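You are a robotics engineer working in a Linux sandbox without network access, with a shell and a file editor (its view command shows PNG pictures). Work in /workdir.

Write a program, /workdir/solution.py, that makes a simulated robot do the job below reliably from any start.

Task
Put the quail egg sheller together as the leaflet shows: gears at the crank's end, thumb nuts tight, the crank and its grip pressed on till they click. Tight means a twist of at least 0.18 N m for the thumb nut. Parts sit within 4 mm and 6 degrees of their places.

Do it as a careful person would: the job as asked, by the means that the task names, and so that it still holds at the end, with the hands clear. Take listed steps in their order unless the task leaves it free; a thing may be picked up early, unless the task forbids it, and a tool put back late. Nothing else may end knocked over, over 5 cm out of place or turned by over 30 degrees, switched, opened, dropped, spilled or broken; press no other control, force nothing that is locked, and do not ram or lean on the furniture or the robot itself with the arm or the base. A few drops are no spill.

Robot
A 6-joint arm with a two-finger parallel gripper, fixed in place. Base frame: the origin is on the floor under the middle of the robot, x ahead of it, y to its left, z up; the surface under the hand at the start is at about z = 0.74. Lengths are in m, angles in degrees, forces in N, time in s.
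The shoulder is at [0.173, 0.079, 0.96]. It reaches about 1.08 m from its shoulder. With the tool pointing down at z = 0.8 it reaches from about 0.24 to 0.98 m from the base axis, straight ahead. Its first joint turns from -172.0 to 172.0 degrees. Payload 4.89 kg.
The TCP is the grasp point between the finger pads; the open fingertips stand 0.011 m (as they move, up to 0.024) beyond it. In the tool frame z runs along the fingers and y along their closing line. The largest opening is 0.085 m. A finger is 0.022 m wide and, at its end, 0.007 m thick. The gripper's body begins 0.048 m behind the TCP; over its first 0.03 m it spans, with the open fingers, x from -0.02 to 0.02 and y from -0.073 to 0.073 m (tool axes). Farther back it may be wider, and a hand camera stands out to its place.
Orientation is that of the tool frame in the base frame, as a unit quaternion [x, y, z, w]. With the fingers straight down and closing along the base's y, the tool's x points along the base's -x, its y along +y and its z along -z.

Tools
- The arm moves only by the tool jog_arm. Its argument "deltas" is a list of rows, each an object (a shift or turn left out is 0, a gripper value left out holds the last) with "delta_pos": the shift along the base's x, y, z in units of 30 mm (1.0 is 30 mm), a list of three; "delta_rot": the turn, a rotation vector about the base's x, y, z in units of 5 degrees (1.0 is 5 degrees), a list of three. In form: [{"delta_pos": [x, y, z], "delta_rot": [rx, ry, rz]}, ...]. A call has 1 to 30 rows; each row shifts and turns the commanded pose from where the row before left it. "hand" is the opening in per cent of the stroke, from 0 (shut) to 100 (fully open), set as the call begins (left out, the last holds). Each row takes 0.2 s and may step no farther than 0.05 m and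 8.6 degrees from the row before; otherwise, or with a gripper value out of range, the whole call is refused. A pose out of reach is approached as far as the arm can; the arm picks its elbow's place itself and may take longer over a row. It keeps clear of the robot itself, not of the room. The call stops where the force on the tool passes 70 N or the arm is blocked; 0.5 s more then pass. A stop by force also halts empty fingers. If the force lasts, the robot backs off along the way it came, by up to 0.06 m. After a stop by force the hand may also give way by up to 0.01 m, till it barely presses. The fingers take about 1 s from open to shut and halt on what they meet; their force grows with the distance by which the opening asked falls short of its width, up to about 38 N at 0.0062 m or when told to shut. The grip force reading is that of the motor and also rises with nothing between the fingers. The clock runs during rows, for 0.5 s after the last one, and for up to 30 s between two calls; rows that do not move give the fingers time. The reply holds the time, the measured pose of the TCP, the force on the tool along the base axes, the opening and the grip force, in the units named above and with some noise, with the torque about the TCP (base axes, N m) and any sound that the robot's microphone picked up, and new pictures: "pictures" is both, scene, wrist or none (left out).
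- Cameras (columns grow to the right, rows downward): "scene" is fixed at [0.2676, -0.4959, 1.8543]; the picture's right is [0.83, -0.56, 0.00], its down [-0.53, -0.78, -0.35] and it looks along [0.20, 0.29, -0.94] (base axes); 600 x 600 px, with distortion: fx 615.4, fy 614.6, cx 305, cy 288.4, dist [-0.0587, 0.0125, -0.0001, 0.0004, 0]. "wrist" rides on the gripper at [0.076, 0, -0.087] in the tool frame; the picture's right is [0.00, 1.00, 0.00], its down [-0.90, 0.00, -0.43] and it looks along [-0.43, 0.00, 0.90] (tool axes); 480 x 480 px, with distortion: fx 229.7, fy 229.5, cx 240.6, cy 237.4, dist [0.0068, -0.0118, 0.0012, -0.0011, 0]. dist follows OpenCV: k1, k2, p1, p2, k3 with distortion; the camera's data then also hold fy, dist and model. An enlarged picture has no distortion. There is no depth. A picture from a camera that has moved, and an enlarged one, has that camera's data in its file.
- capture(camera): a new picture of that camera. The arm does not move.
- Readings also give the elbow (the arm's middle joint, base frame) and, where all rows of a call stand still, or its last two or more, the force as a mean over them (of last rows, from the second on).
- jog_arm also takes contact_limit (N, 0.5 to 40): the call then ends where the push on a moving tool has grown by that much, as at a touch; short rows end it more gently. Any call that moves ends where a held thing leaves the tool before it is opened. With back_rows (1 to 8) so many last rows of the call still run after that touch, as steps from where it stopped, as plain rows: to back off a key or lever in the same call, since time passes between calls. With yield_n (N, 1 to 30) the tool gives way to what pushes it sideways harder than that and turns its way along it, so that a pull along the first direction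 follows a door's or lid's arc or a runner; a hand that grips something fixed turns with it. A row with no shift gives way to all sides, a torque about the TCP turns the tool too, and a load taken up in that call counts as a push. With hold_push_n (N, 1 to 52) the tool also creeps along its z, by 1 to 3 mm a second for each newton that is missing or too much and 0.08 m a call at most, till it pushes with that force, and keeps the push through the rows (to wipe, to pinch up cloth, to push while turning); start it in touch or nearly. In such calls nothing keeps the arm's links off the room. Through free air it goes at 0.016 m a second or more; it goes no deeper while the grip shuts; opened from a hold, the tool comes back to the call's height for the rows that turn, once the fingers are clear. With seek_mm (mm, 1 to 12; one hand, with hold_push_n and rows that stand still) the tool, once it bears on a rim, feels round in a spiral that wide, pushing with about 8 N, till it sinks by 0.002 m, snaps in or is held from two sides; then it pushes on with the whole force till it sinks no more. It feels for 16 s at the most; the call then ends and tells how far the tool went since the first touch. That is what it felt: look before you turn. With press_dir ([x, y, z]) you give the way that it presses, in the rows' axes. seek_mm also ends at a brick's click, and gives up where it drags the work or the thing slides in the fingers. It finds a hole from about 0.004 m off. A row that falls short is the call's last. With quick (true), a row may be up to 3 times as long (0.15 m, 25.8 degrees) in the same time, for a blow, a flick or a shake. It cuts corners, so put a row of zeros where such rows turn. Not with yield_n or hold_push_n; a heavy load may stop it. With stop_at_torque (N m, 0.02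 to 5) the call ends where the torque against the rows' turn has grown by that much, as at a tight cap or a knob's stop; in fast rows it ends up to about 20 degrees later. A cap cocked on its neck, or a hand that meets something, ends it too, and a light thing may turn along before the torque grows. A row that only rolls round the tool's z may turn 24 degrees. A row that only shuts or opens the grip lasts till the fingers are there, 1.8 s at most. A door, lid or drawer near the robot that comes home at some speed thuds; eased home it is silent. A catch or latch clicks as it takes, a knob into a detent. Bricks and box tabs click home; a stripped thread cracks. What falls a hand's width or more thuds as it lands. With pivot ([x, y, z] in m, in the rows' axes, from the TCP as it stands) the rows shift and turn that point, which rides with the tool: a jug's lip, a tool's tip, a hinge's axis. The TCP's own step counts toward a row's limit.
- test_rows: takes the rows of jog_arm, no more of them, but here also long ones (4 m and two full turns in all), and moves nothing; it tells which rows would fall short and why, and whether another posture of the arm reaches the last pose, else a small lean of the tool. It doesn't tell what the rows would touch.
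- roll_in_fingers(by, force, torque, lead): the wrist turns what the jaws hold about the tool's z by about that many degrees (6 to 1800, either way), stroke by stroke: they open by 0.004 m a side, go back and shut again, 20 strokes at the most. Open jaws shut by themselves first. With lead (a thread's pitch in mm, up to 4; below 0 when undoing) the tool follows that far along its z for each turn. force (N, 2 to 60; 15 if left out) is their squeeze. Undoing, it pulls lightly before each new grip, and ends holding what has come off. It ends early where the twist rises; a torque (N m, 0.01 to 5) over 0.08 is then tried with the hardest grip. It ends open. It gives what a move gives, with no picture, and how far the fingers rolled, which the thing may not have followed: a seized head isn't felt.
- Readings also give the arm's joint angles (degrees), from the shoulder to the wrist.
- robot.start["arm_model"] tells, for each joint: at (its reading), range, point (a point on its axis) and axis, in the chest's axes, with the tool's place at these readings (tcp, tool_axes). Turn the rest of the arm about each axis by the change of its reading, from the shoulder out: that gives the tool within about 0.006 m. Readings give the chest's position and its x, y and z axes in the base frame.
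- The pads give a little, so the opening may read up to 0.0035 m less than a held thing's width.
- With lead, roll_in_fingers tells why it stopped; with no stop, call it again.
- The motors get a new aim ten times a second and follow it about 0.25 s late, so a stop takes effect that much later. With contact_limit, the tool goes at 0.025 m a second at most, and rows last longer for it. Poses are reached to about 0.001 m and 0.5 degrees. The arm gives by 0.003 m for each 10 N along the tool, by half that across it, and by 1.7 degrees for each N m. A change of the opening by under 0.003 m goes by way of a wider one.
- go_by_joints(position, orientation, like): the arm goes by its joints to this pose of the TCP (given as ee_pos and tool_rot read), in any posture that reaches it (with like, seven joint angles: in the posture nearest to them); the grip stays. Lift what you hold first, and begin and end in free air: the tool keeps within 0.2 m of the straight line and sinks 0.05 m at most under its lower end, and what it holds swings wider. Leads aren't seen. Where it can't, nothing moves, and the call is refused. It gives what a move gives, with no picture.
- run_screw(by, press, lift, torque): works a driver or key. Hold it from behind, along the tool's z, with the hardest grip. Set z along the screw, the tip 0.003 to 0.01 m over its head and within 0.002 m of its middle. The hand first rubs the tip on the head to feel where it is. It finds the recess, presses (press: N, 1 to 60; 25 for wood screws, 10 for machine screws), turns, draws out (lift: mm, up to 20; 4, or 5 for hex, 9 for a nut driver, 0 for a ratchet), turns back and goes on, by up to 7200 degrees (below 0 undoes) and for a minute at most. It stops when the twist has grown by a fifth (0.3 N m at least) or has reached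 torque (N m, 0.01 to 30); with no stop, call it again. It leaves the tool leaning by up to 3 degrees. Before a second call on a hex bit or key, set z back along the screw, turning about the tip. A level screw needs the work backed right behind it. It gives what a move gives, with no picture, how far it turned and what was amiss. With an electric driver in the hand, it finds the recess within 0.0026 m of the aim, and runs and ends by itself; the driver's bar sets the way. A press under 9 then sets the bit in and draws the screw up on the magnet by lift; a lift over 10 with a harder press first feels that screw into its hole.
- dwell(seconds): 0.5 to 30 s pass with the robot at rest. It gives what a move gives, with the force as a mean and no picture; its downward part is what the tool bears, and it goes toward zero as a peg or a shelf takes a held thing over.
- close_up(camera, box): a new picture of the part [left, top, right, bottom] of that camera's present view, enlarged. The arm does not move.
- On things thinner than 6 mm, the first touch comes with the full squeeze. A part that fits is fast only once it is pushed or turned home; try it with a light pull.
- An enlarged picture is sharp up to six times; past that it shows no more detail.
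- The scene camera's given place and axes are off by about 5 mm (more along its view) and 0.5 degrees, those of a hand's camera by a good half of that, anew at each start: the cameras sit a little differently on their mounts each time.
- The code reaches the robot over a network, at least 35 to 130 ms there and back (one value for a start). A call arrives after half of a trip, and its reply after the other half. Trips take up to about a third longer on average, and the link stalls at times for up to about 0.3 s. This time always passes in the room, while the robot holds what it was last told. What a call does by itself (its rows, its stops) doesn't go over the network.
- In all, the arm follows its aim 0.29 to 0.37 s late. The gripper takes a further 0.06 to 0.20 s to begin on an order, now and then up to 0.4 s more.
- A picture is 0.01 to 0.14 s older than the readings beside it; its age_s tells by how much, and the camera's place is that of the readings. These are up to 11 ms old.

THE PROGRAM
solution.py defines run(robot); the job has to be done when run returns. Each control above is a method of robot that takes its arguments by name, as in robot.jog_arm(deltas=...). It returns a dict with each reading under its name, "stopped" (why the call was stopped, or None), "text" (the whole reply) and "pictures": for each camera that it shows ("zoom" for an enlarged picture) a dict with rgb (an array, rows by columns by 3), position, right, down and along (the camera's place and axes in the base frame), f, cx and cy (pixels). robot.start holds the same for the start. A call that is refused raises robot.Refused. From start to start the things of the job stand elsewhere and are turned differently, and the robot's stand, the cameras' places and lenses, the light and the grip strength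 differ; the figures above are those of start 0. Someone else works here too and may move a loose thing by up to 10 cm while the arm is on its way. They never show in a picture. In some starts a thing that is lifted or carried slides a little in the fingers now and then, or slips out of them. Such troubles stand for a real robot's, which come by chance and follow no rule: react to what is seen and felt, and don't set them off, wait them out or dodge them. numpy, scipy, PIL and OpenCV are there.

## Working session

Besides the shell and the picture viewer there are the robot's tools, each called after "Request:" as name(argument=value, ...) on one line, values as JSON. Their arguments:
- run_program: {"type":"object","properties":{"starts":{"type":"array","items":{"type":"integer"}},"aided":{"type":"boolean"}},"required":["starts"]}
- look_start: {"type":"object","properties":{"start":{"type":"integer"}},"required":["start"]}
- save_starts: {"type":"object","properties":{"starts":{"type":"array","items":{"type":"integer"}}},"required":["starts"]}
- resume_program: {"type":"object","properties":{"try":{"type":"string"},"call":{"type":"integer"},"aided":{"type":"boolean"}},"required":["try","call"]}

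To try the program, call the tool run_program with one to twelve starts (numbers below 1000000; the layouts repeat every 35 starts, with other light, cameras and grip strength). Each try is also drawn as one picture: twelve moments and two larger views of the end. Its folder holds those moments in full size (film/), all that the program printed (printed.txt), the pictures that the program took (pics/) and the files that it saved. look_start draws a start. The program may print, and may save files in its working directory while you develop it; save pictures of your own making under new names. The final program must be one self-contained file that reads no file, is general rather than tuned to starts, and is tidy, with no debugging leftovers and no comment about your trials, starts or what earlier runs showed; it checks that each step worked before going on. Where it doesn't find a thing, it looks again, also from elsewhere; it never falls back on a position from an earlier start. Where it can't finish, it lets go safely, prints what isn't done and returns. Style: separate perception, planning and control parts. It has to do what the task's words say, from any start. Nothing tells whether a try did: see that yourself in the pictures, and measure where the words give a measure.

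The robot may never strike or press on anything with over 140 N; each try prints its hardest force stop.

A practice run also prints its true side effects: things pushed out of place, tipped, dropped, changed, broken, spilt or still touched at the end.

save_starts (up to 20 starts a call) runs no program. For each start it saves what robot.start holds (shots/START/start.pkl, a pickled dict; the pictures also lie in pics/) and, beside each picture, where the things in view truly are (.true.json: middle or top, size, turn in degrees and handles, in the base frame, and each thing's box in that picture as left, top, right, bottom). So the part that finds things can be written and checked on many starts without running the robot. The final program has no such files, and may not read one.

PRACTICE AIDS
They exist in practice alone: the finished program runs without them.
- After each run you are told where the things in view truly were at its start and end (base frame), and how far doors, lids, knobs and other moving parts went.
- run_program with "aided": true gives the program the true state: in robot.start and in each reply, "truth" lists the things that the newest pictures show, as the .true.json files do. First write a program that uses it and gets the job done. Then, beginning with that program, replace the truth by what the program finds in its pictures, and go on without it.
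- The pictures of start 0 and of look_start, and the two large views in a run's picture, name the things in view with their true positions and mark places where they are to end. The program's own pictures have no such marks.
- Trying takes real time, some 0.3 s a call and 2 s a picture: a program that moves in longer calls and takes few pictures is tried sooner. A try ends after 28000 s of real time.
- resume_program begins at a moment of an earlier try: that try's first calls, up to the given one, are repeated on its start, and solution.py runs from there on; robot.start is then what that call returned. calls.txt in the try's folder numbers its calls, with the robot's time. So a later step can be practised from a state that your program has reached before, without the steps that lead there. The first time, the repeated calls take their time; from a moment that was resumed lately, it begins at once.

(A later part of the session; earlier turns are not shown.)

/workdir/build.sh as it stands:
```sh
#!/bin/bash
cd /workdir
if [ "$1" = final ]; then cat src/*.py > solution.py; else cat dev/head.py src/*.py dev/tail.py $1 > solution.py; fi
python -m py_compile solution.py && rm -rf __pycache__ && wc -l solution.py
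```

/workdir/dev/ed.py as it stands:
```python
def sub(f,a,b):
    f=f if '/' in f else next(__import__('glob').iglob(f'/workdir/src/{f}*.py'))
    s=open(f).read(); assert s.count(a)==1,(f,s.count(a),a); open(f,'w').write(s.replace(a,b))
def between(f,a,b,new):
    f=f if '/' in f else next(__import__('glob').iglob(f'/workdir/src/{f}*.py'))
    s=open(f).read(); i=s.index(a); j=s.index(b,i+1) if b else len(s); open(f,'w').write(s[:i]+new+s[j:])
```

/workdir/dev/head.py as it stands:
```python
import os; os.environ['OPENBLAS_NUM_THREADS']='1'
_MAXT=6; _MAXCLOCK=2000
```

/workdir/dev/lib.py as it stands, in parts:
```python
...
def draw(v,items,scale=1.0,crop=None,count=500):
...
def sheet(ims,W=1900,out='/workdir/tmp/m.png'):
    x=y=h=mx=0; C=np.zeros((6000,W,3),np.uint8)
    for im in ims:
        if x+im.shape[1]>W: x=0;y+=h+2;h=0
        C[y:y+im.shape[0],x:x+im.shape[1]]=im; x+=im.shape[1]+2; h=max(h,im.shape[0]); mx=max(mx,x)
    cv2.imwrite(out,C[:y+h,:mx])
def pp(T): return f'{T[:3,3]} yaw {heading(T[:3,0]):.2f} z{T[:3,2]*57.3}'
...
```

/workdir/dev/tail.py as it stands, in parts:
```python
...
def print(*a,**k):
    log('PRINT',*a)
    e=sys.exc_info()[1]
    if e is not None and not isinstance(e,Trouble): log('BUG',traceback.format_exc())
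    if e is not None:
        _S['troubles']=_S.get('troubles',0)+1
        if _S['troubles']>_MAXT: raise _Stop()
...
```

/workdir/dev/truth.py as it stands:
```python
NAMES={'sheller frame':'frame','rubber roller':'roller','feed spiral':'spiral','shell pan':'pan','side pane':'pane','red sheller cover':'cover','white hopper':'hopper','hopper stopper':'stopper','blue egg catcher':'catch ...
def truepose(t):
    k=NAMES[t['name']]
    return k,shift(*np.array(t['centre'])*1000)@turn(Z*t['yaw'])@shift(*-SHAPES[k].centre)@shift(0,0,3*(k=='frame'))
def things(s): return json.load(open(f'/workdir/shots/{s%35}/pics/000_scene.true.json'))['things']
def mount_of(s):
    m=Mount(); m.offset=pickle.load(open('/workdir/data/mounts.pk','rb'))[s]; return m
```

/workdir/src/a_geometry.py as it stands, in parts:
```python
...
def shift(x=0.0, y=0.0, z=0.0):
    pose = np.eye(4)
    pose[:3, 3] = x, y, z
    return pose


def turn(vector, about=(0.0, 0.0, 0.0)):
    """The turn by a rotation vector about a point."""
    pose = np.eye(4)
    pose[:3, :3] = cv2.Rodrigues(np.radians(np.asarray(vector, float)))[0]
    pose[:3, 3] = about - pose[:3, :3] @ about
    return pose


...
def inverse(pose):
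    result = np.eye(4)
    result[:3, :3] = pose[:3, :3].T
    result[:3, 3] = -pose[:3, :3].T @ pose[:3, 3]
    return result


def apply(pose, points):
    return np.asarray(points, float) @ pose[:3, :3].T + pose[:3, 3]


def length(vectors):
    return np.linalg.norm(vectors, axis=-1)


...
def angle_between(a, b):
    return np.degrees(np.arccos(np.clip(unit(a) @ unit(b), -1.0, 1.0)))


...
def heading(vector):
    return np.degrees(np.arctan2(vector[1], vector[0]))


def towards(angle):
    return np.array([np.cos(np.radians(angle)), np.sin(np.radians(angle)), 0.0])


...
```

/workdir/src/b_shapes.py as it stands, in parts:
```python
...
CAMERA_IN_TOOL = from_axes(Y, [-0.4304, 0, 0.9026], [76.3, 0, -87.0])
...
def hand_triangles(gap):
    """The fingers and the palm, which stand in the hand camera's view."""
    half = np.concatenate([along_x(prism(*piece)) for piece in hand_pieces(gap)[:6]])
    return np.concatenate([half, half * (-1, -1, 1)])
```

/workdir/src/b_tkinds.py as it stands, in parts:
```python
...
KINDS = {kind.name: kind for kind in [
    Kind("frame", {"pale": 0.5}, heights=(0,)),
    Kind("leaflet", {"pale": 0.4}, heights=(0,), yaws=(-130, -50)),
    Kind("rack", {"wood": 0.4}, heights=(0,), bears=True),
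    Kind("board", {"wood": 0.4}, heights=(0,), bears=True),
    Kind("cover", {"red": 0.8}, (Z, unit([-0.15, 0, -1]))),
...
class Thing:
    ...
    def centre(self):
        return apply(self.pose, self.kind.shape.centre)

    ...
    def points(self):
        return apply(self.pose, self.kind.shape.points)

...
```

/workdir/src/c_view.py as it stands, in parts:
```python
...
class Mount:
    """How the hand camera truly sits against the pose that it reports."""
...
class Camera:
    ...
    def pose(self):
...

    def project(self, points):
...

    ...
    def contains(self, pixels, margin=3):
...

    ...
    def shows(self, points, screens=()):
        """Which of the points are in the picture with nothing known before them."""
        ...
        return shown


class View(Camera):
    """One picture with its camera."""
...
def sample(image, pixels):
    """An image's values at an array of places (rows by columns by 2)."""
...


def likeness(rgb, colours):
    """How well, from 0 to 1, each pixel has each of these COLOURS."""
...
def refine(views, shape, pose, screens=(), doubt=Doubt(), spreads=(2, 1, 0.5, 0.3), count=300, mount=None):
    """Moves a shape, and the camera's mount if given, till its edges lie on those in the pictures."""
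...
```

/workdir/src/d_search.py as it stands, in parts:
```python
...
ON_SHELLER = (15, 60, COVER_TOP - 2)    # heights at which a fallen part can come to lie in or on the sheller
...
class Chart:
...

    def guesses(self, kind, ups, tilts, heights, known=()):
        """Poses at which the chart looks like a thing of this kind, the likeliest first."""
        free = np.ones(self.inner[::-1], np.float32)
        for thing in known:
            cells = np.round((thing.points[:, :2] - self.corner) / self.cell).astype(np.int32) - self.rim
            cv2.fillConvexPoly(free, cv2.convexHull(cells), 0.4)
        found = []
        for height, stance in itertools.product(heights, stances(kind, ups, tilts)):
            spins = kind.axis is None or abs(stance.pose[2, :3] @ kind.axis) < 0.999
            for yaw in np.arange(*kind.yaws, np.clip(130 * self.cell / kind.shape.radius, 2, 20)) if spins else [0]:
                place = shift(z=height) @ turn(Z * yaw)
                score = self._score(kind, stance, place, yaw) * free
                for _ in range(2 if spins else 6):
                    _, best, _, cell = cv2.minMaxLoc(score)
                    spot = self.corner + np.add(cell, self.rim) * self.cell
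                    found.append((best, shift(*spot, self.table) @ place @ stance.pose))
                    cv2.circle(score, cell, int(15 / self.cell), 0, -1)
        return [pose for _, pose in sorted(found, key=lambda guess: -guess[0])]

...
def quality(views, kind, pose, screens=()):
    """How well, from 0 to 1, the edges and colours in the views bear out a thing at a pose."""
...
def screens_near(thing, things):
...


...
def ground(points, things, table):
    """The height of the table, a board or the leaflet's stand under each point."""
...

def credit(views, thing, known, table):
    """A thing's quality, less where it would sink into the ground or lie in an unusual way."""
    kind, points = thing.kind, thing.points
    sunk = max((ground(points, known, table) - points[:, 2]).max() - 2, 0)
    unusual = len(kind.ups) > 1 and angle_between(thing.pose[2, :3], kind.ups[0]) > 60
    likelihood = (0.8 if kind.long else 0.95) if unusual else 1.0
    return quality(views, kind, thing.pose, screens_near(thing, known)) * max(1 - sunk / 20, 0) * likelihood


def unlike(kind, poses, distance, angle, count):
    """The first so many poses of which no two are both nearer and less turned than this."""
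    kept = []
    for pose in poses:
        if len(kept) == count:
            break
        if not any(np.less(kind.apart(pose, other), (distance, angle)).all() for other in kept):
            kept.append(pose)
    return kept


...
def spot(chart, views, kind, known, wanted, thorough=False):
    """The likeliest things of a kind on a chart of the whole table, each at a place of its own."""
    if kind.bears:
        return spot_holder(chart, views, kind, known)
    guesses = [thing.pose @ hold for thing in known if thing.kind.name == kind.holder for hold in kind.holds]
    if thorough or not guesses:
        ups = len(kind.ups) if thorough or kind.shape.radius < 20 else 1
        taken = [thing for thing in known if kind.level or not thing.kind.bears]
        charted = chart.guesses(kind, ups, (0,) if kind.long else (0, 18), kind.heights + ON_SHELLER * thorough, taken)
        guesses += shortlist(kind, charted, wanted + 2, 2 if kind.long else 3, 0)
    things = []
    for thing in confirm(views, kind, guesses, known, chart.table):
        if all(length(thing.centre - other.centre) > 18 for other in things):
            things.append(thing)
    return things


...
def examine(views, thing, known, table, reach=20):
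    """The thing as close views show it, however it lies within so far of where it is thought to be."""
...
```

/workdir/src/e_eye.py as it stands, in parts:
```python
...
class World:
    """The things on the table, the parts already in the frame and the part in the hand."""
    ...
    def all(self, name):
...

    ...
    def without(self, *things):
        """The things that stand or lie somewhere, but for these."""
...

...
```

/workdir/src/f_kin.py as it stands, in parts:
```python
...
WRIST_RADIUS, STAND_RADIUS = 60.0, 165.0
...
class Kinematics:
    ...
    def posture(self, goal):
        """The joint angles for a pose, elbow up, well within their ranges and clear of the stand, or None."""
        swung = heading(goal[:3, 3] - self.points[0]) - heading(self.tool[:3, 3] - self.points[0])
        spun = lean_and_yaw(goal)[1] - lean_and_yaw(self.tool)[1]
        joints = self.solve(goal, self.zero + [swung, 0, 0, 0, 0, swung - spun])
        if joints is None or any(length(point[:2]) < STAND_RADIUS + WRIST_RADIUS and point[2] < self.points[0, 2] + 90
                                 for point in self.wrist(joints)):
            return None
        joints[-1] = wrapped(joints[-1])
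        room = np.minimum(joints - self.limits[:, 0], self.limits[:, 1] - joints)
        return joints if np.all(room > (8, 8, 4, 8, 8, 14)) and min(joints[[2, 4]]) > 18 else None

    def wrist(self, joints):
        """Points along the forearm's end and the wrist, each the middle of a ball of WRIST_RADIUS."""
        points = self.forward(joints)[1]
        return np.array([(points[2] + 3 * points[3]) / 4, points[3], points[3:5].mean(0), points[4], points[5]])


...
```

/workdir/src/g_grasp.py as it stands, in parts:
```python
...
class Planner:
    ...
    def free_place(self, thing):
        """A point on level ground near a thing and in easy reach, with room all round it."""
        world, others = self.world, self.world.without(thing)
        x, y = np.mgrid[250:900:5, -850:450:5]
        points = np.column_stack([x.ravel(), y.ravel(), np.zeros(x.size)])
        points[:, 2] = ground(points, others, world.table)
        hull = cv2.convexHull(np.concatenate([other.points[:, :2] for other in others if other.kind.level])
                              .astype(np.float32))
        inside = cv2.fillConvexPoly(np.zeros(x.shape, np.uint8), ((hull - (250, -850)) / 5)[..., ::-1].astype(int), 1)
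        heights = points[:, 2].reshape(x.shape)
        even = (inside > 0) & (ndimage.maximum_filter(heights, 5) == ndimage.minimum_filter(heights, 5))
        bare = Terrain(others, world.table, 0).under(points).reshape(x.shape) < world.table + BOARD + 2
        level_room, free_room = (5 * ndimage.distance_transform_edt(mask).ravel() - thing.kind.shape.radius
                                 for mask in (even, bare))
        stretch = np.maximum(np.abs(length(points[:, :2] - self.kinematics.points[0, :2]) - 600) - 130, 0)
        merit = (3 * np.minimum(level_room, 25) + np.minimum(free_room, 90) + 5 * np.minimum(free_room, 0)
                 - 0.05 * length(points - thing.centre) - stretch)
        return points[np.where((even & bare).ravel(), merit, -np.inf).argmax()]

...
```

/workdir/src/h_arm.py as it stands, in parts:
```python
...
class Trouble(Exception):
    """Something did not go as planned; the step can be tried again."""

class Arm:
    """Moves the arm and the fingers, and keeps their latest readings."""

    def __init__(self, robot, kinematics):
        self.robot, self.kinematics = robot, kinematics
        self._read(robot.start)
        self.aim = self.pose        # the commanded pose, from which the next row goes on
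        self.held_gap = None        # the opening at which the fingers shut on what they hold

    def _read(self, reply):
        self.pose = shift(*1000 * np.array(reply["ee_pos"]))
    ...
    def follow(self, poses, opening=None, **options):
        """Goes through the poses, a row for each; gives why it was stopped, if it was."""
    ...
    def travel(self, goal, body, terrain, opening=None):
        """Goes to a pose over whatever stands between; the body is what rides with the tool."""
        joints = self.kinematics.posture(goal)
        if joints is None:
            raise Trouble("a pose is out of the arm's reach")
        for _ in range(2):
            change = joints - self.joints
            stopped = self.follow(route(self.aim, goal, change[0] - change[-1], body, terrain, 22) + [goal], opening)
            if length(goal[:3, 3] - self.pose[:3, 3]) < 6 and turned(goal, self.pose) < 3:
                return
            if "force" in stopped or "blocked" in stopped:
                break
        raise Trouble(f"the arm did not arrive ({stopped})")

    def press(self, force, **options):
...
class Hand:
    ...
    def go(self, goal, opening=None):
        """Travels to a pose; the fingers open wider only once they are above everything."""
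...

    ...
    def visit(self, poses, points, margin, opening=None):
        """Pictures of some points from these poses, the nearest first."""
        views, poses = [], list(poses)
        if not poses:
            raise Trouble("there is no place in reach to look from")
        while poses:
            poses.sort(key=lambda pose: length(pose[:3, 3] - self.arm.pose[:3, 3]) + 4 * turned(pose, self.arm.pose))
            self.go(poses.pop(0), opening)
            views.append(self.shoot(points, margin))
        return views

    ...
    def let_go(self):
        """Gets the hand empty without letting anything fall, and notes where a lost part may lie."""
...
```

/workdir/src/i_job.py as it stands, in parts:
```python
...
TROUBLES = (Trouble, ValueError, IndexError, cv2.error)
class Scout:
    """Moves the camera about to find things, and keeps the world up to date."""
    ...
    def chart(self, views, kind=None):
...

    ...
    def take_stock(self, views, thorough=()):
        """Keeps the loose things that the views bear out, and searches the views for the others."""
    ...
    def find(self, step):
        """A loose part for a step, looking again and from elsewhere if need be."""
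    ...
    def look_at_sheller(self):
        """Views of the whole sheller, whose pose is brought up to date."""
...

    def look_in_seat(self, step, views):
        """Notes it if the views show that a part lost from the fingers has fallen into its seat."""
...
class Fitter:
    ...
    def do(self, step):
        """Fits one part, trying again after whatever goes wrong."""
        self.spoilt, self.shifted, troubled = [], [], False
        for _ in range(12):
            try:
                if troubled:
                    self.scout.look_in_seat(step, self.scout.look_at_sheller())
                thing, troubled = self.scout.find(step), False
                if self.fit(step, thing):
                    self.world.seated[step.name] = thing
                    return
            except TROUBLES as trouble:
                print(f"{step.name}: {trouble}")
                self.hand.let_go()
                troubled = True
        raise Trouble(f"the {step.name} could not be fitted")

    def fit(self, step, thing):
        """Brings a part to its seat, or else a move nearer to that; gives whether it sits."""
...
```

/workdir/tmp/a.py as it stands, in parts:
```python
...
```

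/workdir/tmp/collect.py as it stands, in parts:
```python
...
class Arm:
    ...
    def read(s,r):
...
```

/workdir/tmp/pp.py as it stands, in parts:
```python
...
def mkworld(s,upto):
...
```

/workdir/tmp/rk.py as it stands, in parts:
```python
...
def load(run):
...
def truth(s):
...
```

View /workdir/tmp/m.png

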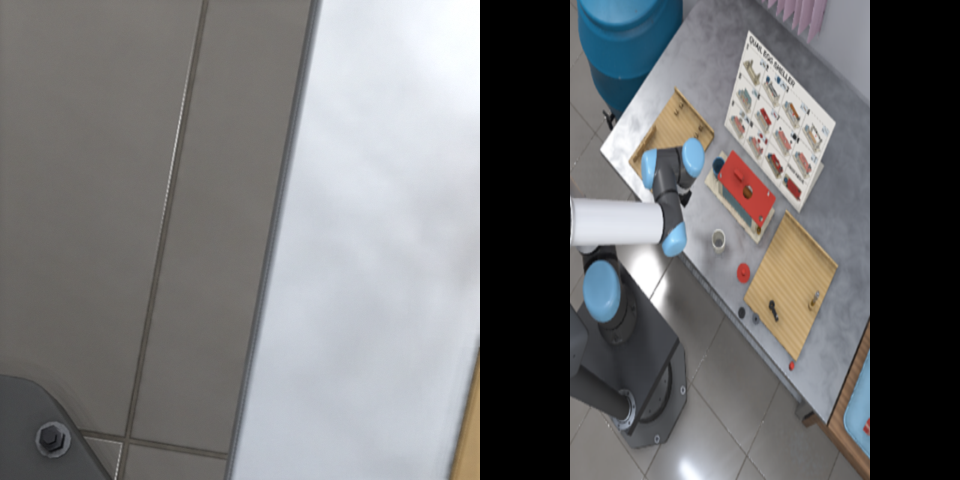

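```bash
cd /workdir; cat > tmp/e.py <<'E'
exec(open('dev/ed.py').read())
sub('f_','''        if joints is None or any(length(point[:2]) < STAND_RADIUS + WRIST_RADIUS and point[2] < self.points[0, 2] + 90
                                 for point in self.wrist(joints)):
            return None
''','''        if joints is None or self._cramped(joints):
            return None
''')
sub('f_','''    def wrist(self, joints):''','''    def _cramped(self, joints):
        """Whether the wrist comes near the first joint's axis or, lower down, near the robot's stand."""
        wrist = self.wrist(joints)
        by_axis = length(wrist[:, :2] - self.points[0, :2]) < WRIST_RADIUS + 40
        by_stand = (length(wrist[:, :2]) < WRIST_RADIUS + STAND_RADIUS) & (wrist[:, 2] < self.points[0, 2] + 90)
        return np.any(by_axis | by_stand)

    def wrist(self, joints):''')
sub('f_','well within their ranges and clear of the stand, or None','well within their ranges and clear of the robot, or None')
sub('h_','''

class Arm:''','''

class OutOfReach(Trouble):
    """The arm did not get to a pose, though it touched nothing."""


class Arm:''')
sub('h_','''raise Trouble("a pose is out of the arm's reach")''','''raise OutOfReach("a pose is out of the arm's reach")''')
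sub('h_','''                break
        raise Trouble(f"the arm did not arrive ({stopped})")''','''                self.follow([shift(z=10) @ self.aim] * 2)
                raise Trouble(f"the arm met something ({stopped})")
        raise OutOfReach("the arm did not arrive")''')
sub('h_','''"""Pictures of some points from these poses, the nearest first."""''','''"""Pictures of some points from these poses, or from as near to them as the arm gets."""''')
sub('h_','''            self.go(poses.pop(0), opening)
''','''            with contextlib.suppress(OutOfReach):
                self.go(poses.pop(0), opening)
''')
between('i_','''        self.spoilt, self.shifted, troubled = [], [], False''','''        raise Trouble(f"the {step.name} could not be fitted")''','''        self.spoilt, self.shifted, troubles, troubled = [], [], [], False
        for _ in range(12):
            try:
                if troubled:
                    self.scout.look_in_seat(step, self.scout.look_at_sheller())
                thing, troubled = self.scout.find(step), False
                if self.fit(step, thing):
                    self.world.seated[step.name] = thing
                    return
            except TROUBLES as trouble:
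                print(f"{step.name}: {trouble}")
                self.hand.let_go()
                self.world.stale |= troubles.count(str(trouble)) > 1
                troubles, troubled = troubles + [str(trouble)], True
''')
E
python tmp/e.py; python tmp/a.py 2>&1 | tr -s ' \n' | cut -c1-200; grep -h "left the tool\|held thing" runs/01[5-7]*/log.txt | cut -c1-300 | head -3; grep -h -B1 "PRINT.*slipped" runs/01[5-7]*/log.txt | grep -v PRINT | cut -c1-260 | head
```

```text
[347. 119. 750.]
[358. -4. 879.] [25. 1. 0.] [-44. -16. 143. 109. 73. 33.] [[ 204. -132. 1130.]
 [ 293. -41. 1130.]
 [ 360. -64. 1007.]] 306.31885431764
[445. 50. 882.] [ 5. 34. 0.] [-12. 14. 112. 93. 92. 73.] [[ 471. -77. 1139.]
 [ 497. 48. 1139.]
 [ 523. 39. 1000.]] 464.5544403633978
[357. 114. 927.] [-16. 1. 0.] [ 9. -15. 137. 118. 106. 90.] [[ 281. 41. 1165.]
 [ 262. 166. 1165.]
 [ 359. 153. 1063.]] 336.1168664151108
[-70. 5. 106. 111. 90. -70.]
[402 1110s cpu91]   . jog_ 10 [ 31.2 223.  146.3]  -> [ 567.6 -525.   795.9] F [ 0.9  0.5 -1.2] T [0.01, 0.0, 0.01] gap 0.2 j33.5 row 1: the held thing left the tool; the commanded pose is now the measured one
[291 557s cpu70]   . jog_ 10 [187.4 133.4 141.6]  -> [ 624.4 -314.3  930.8] F [ 1.  -0.5  0.7] T [-0.01, -0.02, -0.03] gap 0.2 j-25.0 row 10: the held thing left the tool; the commanded pose is now the measured one
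[96 189s cpu49]   . jog_ 12 [  68.6 -314.5  117.3]  -> [545.3 -66.8 857.5] F [-1.  -0.1 -1. ] T [0.04, 0.0, 0.0] gap 0.1 j63.5 row 8: the held thing left the tool; the commanded pose is now the measured one
[402 1110s cpu91]   . jog_ 10 [ 31.2 223.  146.3]  -> [ 567.6 -525.   795.9] F [ 0.9  0.5 -1.2] T [0.01, 0.0, 0.01] gap 0.2 j33.5 row 1: the held thing left the tool; the commanded pose is now the measured one
--
[291 557s cpu70]   . jog_ 10 [187.4 133.4 141.6]  -> [ 624.4 -314.3  930.8] F [ 1.  -0.5  0.7] T [-0.01, -0.02, -0.03] gap 0.2 j-25.0 row 10: the held thing left the tool; the commanded pose is now the measured one
--
[439 1139s cpu105]   . jog_ 4 [19.  98.4 -0. ]  -> [ 692.1  -37.4 1016.9] F [0.6 0.3 0.4] T [0.01, 0.0, -0.01] gap 0.0 j-4.5 heard: thud
--
[96 189s cpu49]   . jog_ 12 [  68.6 -314.5  117.3]  -> [545.3 -66.8 857.5] F [-1.  -0.1 -1. ] T [0.04, 0.0, 0.0] gap 0.1 j63.5 row 8: the held thing left the tool; the commanded pose is now the measured one
--
[230 405s cpu69]   . jog_ 5 [ 0.  0. 20.] {'contact_limit': 9} -> [616.   66.4 810.7] F [0.  0.2 0.2] T [0.0, 0.01, -0.02] gap 5.1 j-104.0 
--
```

```bash
cd /workdir; python - <<'E'
exec(open('dev/ed.py').read())
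sub('h_','''                self.follow([shift(z=10) @ self.aim] * 2)
''','')
E
cat > tmp/pics.py <<'E'
import sys,glob,cv2,numpy as np
run=sys.argv[1]; a,b=map(int,sys.argv[2:4]); s=int(sys.argv[4]) if len(sys.argv)>4 else 160
F=sorted(glob.glob(f'/workdir/runs/{run}/pics/*_zoom.png'),key=lambda f:int(f.split('/')[-1].split('_')[0]))[a:b or None]
ims=[]
for f in F:
    im=cv2.resize(cv2.imread(f),(s,s),interpolation=cv2.INTER_AREA); cv2.putText(im,f.split('/')[-1].split('_')[0],(2,12),0,.4,(0,255,255),1); ims.append(im)
n=1280//s; ims+=[np.zeros_like(ims[0])]*(-len(ims)%n)
cv2.imwrite('/workdir/tmp/m.png',np.vstack([np.hstack(ims[i:i+n]) for i in range(0,len(ims),n)]))
E
python tmp/pics.py 018_start127 -26 -10
```

```text
(no output)
```

View /workdir/tmp/m.png

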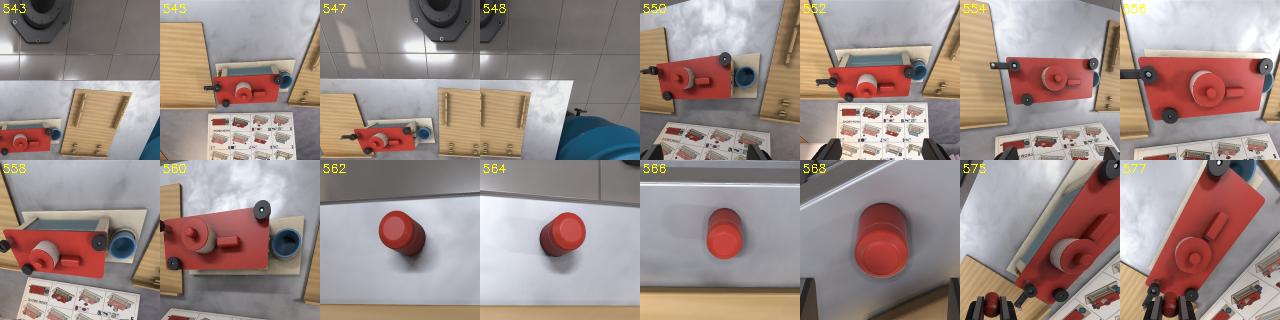

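```bash
cd /workdir; python tmp/pics.py 018_start127 -49 -25
```

```text
(no output)
```

View /workdir/tmp/m.png

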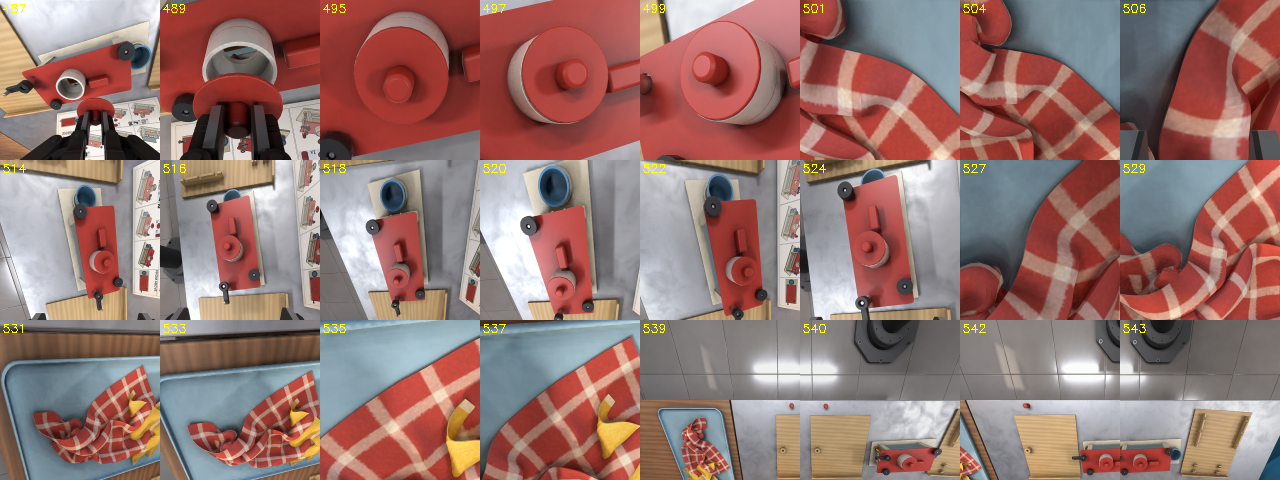

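```bash
cd /workdir; cat > tmp/fl.py <<'E'
import os; os.environ['OPENBLAS_NUM_THREADS']='1'
exec(open('/workdir/dev/lib.py').read()); exec(open('/workdir/dev/truth.py').read()); cv2.setNumThreads(1)
def picviews(run,mount):
    F=sorted(glob.glob(f'/workdir/runs/{run}/pics/*_zoom.png'),key=lambda f:int(f.split('/')[-1].split('_')[0]))
    def get(i,gap=85):
        d=json.load(open(F[i][:-3]+'json')); d['rgb']=cv2.imread(F[i])[:,:,::-1].copy(); v=View(d,mount,[]); v.tool=v.reported@inverse(CAMERA_IN_TOOL)
        v.screens=[apply(v.tool,hand_triangles(gap))]; v.name=F[i].split('/')[-1][:-9]; return v
    return get,F
def first(run):
    mount=Mount(); get,F=picviews(run,mount); views=[get(i) for i in range(1,8)]; s=int(run.split('start')[1])
    T=[Thing(KINDS[truepose(t)[0]],truepose(t)[1]) for t in things(s)]; fr=Thing(T[0].kind,T[0].pose.copy(),.7)
    near=[v for v in map(get,range(8,14)) if v.contains(v.project(fr.points)).mean()>.8 and v.f<1000]
    fr.pose=refine(views+near,fr.kind.shape,fr.pose,spreads=(5,4,3,2,1,.5,.3),count=500,mount=mount)
    w=World(); w.table=apply(fr.pose,(-22,0,0))[2]; fr.pose=shift(*fr.pose[:2,3],w.table)@turn(Z*heading(fr.pose[:3,0])); w.things=[fr]; w.seated={'frame':fr}
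    return views,w,T,get
class H: pass
if __name__=='__main__':
  _spot=spot
  for run in sys.argv[1:]:
    run=run.split('/')[-1]; views,w,T,get=first(run); h=H(); h.world=w; h.arm=None; sc=Scout(h); out=[]
    def spot(chart,views,kind,known,wanted,*a):
        r=_spot(chart,views,kind,known,wanted,*a)
        if len(known)>1 and not kind.level:
            ok=[any(t.kind is kind and length(t.centre-x.centre)<16 for t in T) for x in r]
            tq=sorted([x.quality for x,o in zip(r,ok) if o]+[0,0],reverse=True)[kind.count-1]; f=next((x for x,o in zip(r,ok) if not o),None)
            if tq<(f.quality if f else 0)+0.15: out.append(f'{kind.name} {tq:.2f}/{f.quality if f else 0:.2f}{f and f.centre[:2].round().astype(int)}')
        return r
    sc.take_stock(views); print(run,'; '.join(out),flush=True)
E
ls runs/01[5678]_* -d | sed 's/runs\///' > tmp/allruns.txt; wc -l tmp/allruns.txt; time (grep 018 tmp/allruns.txt | xargs -P2 -n6 python tmp/fl.py)
```

```text
48 tmp/allruns.txt
018_start133 spiral 0.00/0.02[ 807 -148]
018_start113 grip 0.77/0.65[ 682 -806]
018_start124 
018_start134 grip 0.48/0.52[ 609 -836]
018_start127 grip 0.63/0.68[ 676 -848]
018_start135 
018_start129 
018_start136 
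018_start131 pan 0.42/0.31[543 203]
018_start137 
018_start138 nut 0.45/0.50[347 120]
018_start132 pan 0.71/0.59[ 425 -498]
real	4m26.614s
user	8m39.344s
sys	0m2.544s
```

```bash
cd /workdir; python - <<'E'
import re,glob,collections,numpy as np
Q=collections.defaultdict(list);B=collections.defaultdict(list)
for f in glob.glob('runs/01[3-7]_*/log.txt'):
    for l in open(f):
        m=re.search(r'study => True (\w+) q([\d.]+).*true-est \[([^\]]*)\] tilt (\S+)',l)
        if m:
            e=np.linalg.norm([float(x) for x in m[3].split()]); (Q if e<6 else B)[m[1]].append(float(m[2]))
for k in Q: print(k,len(Q[k]),sorted(Q[k])[:6],np.median(Q[k]),'bad',sorted(B[k]))
exec(open('tmp/pp.py').read().split("if __name__")[0])
np.set_printoptions(precision=0)
R=[]
for s in range(35):
    w,P,st,t=mkworld(s,'catcher'); b=w.all('board')[0]; r=w.all('rack')[0]
    C=np.array([t.centre for t in w.things if not t.kind.level])
    hull=cv2.convexHull(np.concatenate([o.points[:,:2] for o in (b,r,w.frame)]).astype('f4'))
    d=[-cv2.pointPolygonTest(hull,tuple(c[:2]),True) for c in C]
    R.append([b.centre[0],b.centre[1],r.centre[0],r.centre[1],C[:,0].min()-b.centre[0],C[:,1].min()-b.centre[1],C[:,1].max()-r.centre[1],max(d)])
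R=np.array(R); print(R.min(0),R.max(0)); print(np.sort(R[:,-1]))
E
```

```text
catcher 62 [0.72, 0.75, 0.75, 0.75, 0.76, 0.76] 0.86 bad []
pan 57 [0.56, 0.56, 0.58, 0.58, 0.58, 0.59] 0.66 bad []
roller 97 [0.47, 0.49, 0.5, 0.51, 0.52, 0.57] 0.65 bad []
spiral 49 [0.51, 0.51, 0.54, 0.54, 0.58, 0.64] 0.69 bad []
pane 126 [0.59, 0.59, 0.6, 0.63, 0.64, 0.66] 0.76 bad []
cover 50 [0.73, 0.75, 0.76, 0.76, 0.76, 0.76] 0.79 bad []
nut 135 [0.59, 0.64, 0.64, 0.65, 0.73, 0.74] 0.82 bad [0.66]
shaft 42 [0.48, 0.5, 0.52, 0.53, 0.55, 0.56] 0.795 bad []
hopper 43 [0.64, 0.69, 0.72, 0.75, 0.78, 0.79] 0.86 bad []
crank 65 [0.55, 0.59, 0.59, 0.62, 0.62, 0.62] 0.76 bad []
stopper 56 [0.66, 0.69, 0.71, 0.72, 0.72, 0.73] 0.82 bad []
grip 36 [0.69, 0.73, 0.74, 0.75, 0.76, 0.77] 0.845 bad []
[ 498. -575.  483.   19. -192. -195.    0.   13.] [ 706. -365.  692.  235. -128. -104.   86.   78.]
[13. 18. 20. 25. 26. 27. 28. 30. 31. 33. 34. 37. 38. 42. 45. 46. 48. 49. 49. 50. 51. 52. 53. 55. 56. 56. 57. 58. 58. 61. 62. 63. 65. 68. 78.]
```

```bash
cd /workdir; cat > tmp/e.py <<'E'
exec(open('dev/ed.py').read())
between('d_','def credit(','def unlike(','''def work_area(things):
    """The outline round the things that always stand flat on the table; None till all of them are known."""
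    level = [thing.points[:, :2] for thing in things if thing.kind.level]
    return cv2.convexHull(np.concatenate(level).astype(np.float32)) if len(level) > 2 else None


def remoteness(thing, known):
    """How far a loose part lies outside the work area."""
    area = None if thing.kind.level else work_area(known)
    return 0.0 if area is None else max(-cv2.pointPolygonTest(area, thing.centre[:2].tolist(), True), 0.0)


def blends_in(views, thing, known):
    """The share of the ground round a small, brightly coloured part that has the part's own colour."""
    colours = [colour for colour in thing.kind.paint if colour in ("red", "blue") and not thing.kind.long]
    ring = np.array([thing.centre + thing.kind.shape.radius * 1.3 * towards(angle) for angle in range(0, 360, 15)])
    ring[:, 2] = thing.points[:, 2].min() - 2
    screens = [thing.triangles] + [other.triangles for other in known if set(colours) & set(other.kind.paint)]
    shares = [likeness(sample(view.rgb, view.project(ring)[None])[0], colours)[colour] * view.shows(ring, screens)
              for colour, view in itertools.product(colours, views)]
    return np.mean(shares or 0.0)


def credit(views, thing, known, table):
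    """A thing's quality, less where it would sink into the ground, lie far off or in an unusual way, or blend in."""
    kind, points = thing.kind, thing.points
    sunk = max((ground(points, known, table) - points[:, 2]).max() - 2, 0)
    unusual = len(kind.ups) > 1 and angle_between(thing.pose[2, :3], kind.ups[0]) > 60
    doubts = (min(sunk / 20, 1), np.interp(remoteness(thing, known), (100, 250), (0, 0.4)),
              unusual * (0.2 if kind.long else 0.05), max(blends_in(views, thing, known) - 0.2, 0))
    return quality(views, kind, thing.pose, screens_near(thing, known)) * np.prod(np.subtract(1, doubts))


''')
sub('d_','''    """The outline round the things that always stand flat on the table; None till all of them are known."""
    level = [thing.points[:, :2] for thing in things if thing.kind.level]
    return cv2.convexHull(np.concatenate(level).astype(np.float32)) if len(level) > 2 else None
''','''    """The outline round those of the things that always stand flat on the table."""
    corners = [apply(thing.pose, thing.kind.shape.corners)[:, :2] for thing in things if thing.kind.level]
    return cv2.convexHull(np.concatenate(corners).astype(np.float32))
''')
sub('d_','''    area = None if thing.kind.level else work_area(known)
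    return 0.0 if area is None else max(-cv2.pointPolygonTest(area, thing.centre[:2].tolist(), True), 0.0)
''','''    if thing.kind.level or sum(other.kind.bears for other in known) < 2:
        return 0.0
    return -cv2.pointPolygonTest(work_area(known), thing.centre[:2].tolist(), True)
''')
sub('g_','''        hull = cv2.convexHull(np.concatenate([other.points[:, :2] for other in others if other.kind.level])
                              .astype(np.float32))
        inside = cv2.fillConvexPoly(np.zeros(x.shape, np.uint8), ((hull - (250, -850)) / 5)[..., ::-1].astype(int), 1)
''','''        area = ((work_area(others) - (250, -850)) / 5)[..., ::-1].astype(int)
        inside = cv2.fillConvexPoly(np.zeros(x.shape, np.uint8), area, 1)
''')
E
python tmp/e.py; cat > tmp/a.py <<'E'
exec(open('tmp/fl.py').read().split("if __name__")[0])
views,w,T,get=first('018_start127'); h=H(); h.world=w; h.arm=None; sc=Scout(h); t0=time.time(); sc.take_stock(views); print(time.time()-t0)
print([(t.kind.name,round(t.quality,2),t.centre.round()) for t in w.things])
_,F=picviews('018_start127',Mount()); N=[int(f.split('/')[-1].split('_')[0]) for f in F]
for ns,c in (((501,504),(676,-848)),((527,529),(676,-848)),((562,564,566),(522,-480))):
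    vs=[get(N.index(n)) for n in ns]; t=Thing(KINDS['grip'],shift(*c,740)); kn=w.without(*w.all('grip')); r=examine(vs,t,kn,w.table); print(r.centre,r.quality,quality(vs,r.kind,r.pose),blends_in(vs,r,kn),remoteness(r,kn))
E
python tmp/a.py
```

```text
42.028735876083374
[('frame', 0.7, array([ 725., -119.,  800.])), ('leaflet', np.float64(0.63), array([ 975., -123.,  872.])), ('rack', np.float64(0.58), array([694., 174., 759.])), ('board', np.float64(0.61), array([ 706., -417.,  755.])), ('cover', np.float64(0.73), array([ 791., -416.,  763.])), ('pane', np.float64(0.65), array([793., 168., 790.])), ('pane', np.float64(0.49), array([825., 166., 789.])), ('roller', np.float64(0.68), array([572., 182., 771.])), ('roller', np.float64(0.64), array([621., 179., 770.])), ('spiral', np.float64(0.67), array([676., 176., 772.])), ('pan', np.float64(0.73), array([738., 170., 758.])), ('catcher', np.float64(0.67), array([ 715., -588.,  761.])), ('stopper', np.float64(0.73), array([ 677., -329.,  763.])), ('hopper', np.float64(0.81), array([ 580., -199.,  761.])), ('shaft', np.float64(0.7), array([ 707., -515.,  810.])), ('crank', np.float64(0.66), array([ 625., -433.,  764.])), ('nut', np.float64(0.83), array([ 560., -333.,  759.])), ('nut', np.float64(0.81), array([ 559., -399.,  759.])), ('grip', np.float64(0.63), array([ 522., -480.,  755.]))]
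[ 679.34 -853.53  757.48] 0.28102182763626077 0.46836971272710126 0.019473655 309.6430223033441
[ 681.42 -854.1   753.29] 0.1886512481202135 0.3296085998131744 0.0 310.21349700057885
[ 521.76 -479.88  753.46] 0.7896336734743185 0.7896336734743185 0.0 29.866162078382487
```

```bash
cd /workdir; cat > tmp/a.py <<'E'
exec(open('tmp/fl.py').read().split("if __name")[0])
views,w,T,get=first('018_start127')
_,F=picviews('018_start127',Mount()); N=[int(f.split('/')[-1].split('_')[0]) for f in F]
vs=[get(N.index(n)) for n in (501,504,506)]; t=Thing(KINDS['grip'],shift(676,-848,740)); r=examine(vs[:2],t,w.things,w.table); print(r.centre,r.quality,blends_in(vs[:2],r,[]))
thing=r; ring = np.array([thing.centre + thing.kind.shape.radius * 1.3 * towards(angle) for angle in range(0, 360, 45)]); ring[:,2]=thing.points[:,2].min()-2
for v in vs[:2]: print(v.project(ring).round().tolist(),v.shows(ring,[thing.triangles]),sample(v.rgb,v.project(ring)[None])[0].tolist())
sheet([draw(v,[(r.kind.shape,r.pose)],0.6) for v in vs])
E
python tmp/a.py
```

```text
[ 679.34 -853.53  757.48] 0.46836971272710126 0.019473655
[[305.0, 297.0], [365.0, 253.0], [374.0, 168.0], [320.0, 91.0], [235.0, 75.0], [177.0, 128.0], [177.0, 212.0], [230.0, 279.0]] [ True  True  True  True  True  True False False] [[190, 152, 144], [197, 149, 130], [141, 164, 176], [136, 158, 168], [121, 142, 152], [86, 93, 98], [187, 70, 61], [163, 67, 63]]
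[[268.0, 246.0], [321.0, 211.0], [331.0, 146.0], [286.0, 88.0], [212.0, 76.0], [159.0, 118.0], [156.0, 184.0], [201.0, 235.0]] [False  True  True  True  True  True  True False] [[150, 58, 54], [188, 142, 126], [123, 146, 157], [126, 147, 157], [112, 130, 141], [59, 60, 64], [184, 138, 119], [163, 64, 58]]
```

View /workdir/tmp/m.png

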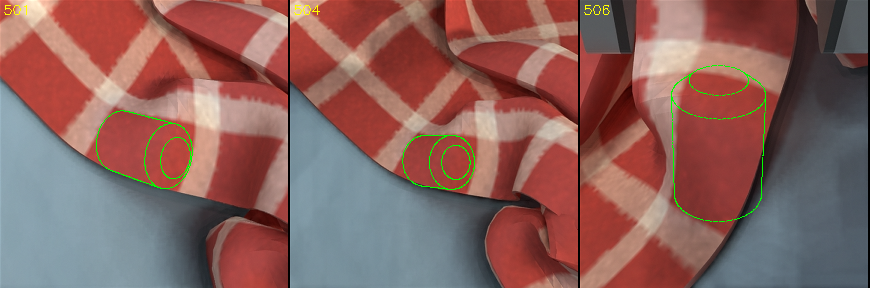

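```bash
cd /workdir; cat > tmp/e.py <<'E'
exec(open('dev/ed.py').read())
between('d_','def remoteness(','def unlike(','''def nearness(kind, known):
    """A function of a place: 1 in and about the work area, less where a loose part would have strayed far from it."""
    if kind.level or sum(thing.kind.bears for thing in known) < 2:
        return lambda place: 1.0
    area = work_area(known)
    return lambda place: np.interp(-cv2.pointPolygonTest(area, place[:2].tolist(), True), (100, 250), (1, 0.6))


def credit(views, thing, known, table):
    """A thing's quality, less where it would sink into the ground, lie far off or lie in an unusual way."""
    kind, points = thing.kind, thing.points
    sunk = max((ground(points, known, table) - points[:, 2]).max() - 2, 0)
    unusual = len(kind.ups) > 1 and angle_between(thing.pose[2, :3], kind.ups[0]) > 60
    likelihood = nearness(kind, known)(thing.centre) * ((0.8 if kind.long else 0.95) if unusual else 1.0)
    return quality(views, kind, thing.pose, screens_near(thing, known)) * max(1 - sunk / 20, 0) * likelihood


''')
sub('d_','''    def guesses(self, kind, ups, tilts, heights, known=()):
''','''    def guesses(self, kind, ups, tilts, heights, known=(), weight=lambda place: 1.0):
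''')
sub('d_','''found.append((best, shift(*spot, self.table) @ place @ stance.pose))''','''found.append((best * weight(spot), shift(*spot, self.table) @ place @ stance.pose))''')
sub('d_','''        charted = chart.guesses(kind, ups, (0,) if kind.long else (0, 18), kind.heights + ON_SHELLER * thorough, taken)
''','''        charted = chart.guesses(kind, ups, (0,) if kind.long else (0, 18), kind.heights + ON_SHELLER * thorough, taken,
                                nearness(kind, known))
''')
E
python tmp/e.py; time (cat tmp/allruns.txt | xargs -P2 -n24 python tmp/fl.py > tmp/fl_out.txt 2>&1); cat tmp/fl_out.txt
```

```text
Still running in the background as job /tmp/bash_jobs.1000/487a605bbe71 (pid 8842).
```

```bash
cd /workdir; cat tmp/fl_out.txt | awk 'NF>1'
```

```text
015_start0 nut 0.45/0.33[682 221]
015_start2 nut 0.42/0.35[ 668 -196]
017_start28 spiral 0.00/0.11[ 633 -283]; pan 0.49/0.38[533  68]
015_start20 grip 0.43/0.37[ 653 -691]
017_start29 pan 0.23/0.10[ 541 -378]
017_start30 pan 0.73/0.59[ 425 -499]; catcher 0.00/0.51[ 495 -700]
015_start3 nut 0.56/0.54[397  78]
017_start33 nut 0.46/0.46[350 114]
015_start34 pan 0.40/0.33[ 377 -291]
016_start10 pan 0.70/0.56[ 426 -254]
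016_start14 grip 0.47/0.33[ 686 -366]
018_start131 pan 0.42/0.31[543 203]
018_start132 pan 0.71/0.59[ 425 -498]
018_start133 spiral 0.00/0.02[ 807 -148]
018_start138 nut 0.45/0.50[347 120]
```

```bash
cd /workdir; sed -i 's/_MAXT=6; _MAXCLOCK=2000/_MAXT=10; _MAXCLOCK=2400/' dev/head.py; ./build.sh; python dev/mock.py 12 0.1; grep "BUG\|PRINT\|END" /tmp/mock/log.txt | cut -c1-150
```

```text
2289 solution.py
[517 667s cpu36] PRINT The sheller is put together.
[517 667s cpu36] END cpu 36 wall 35 MB 153
```

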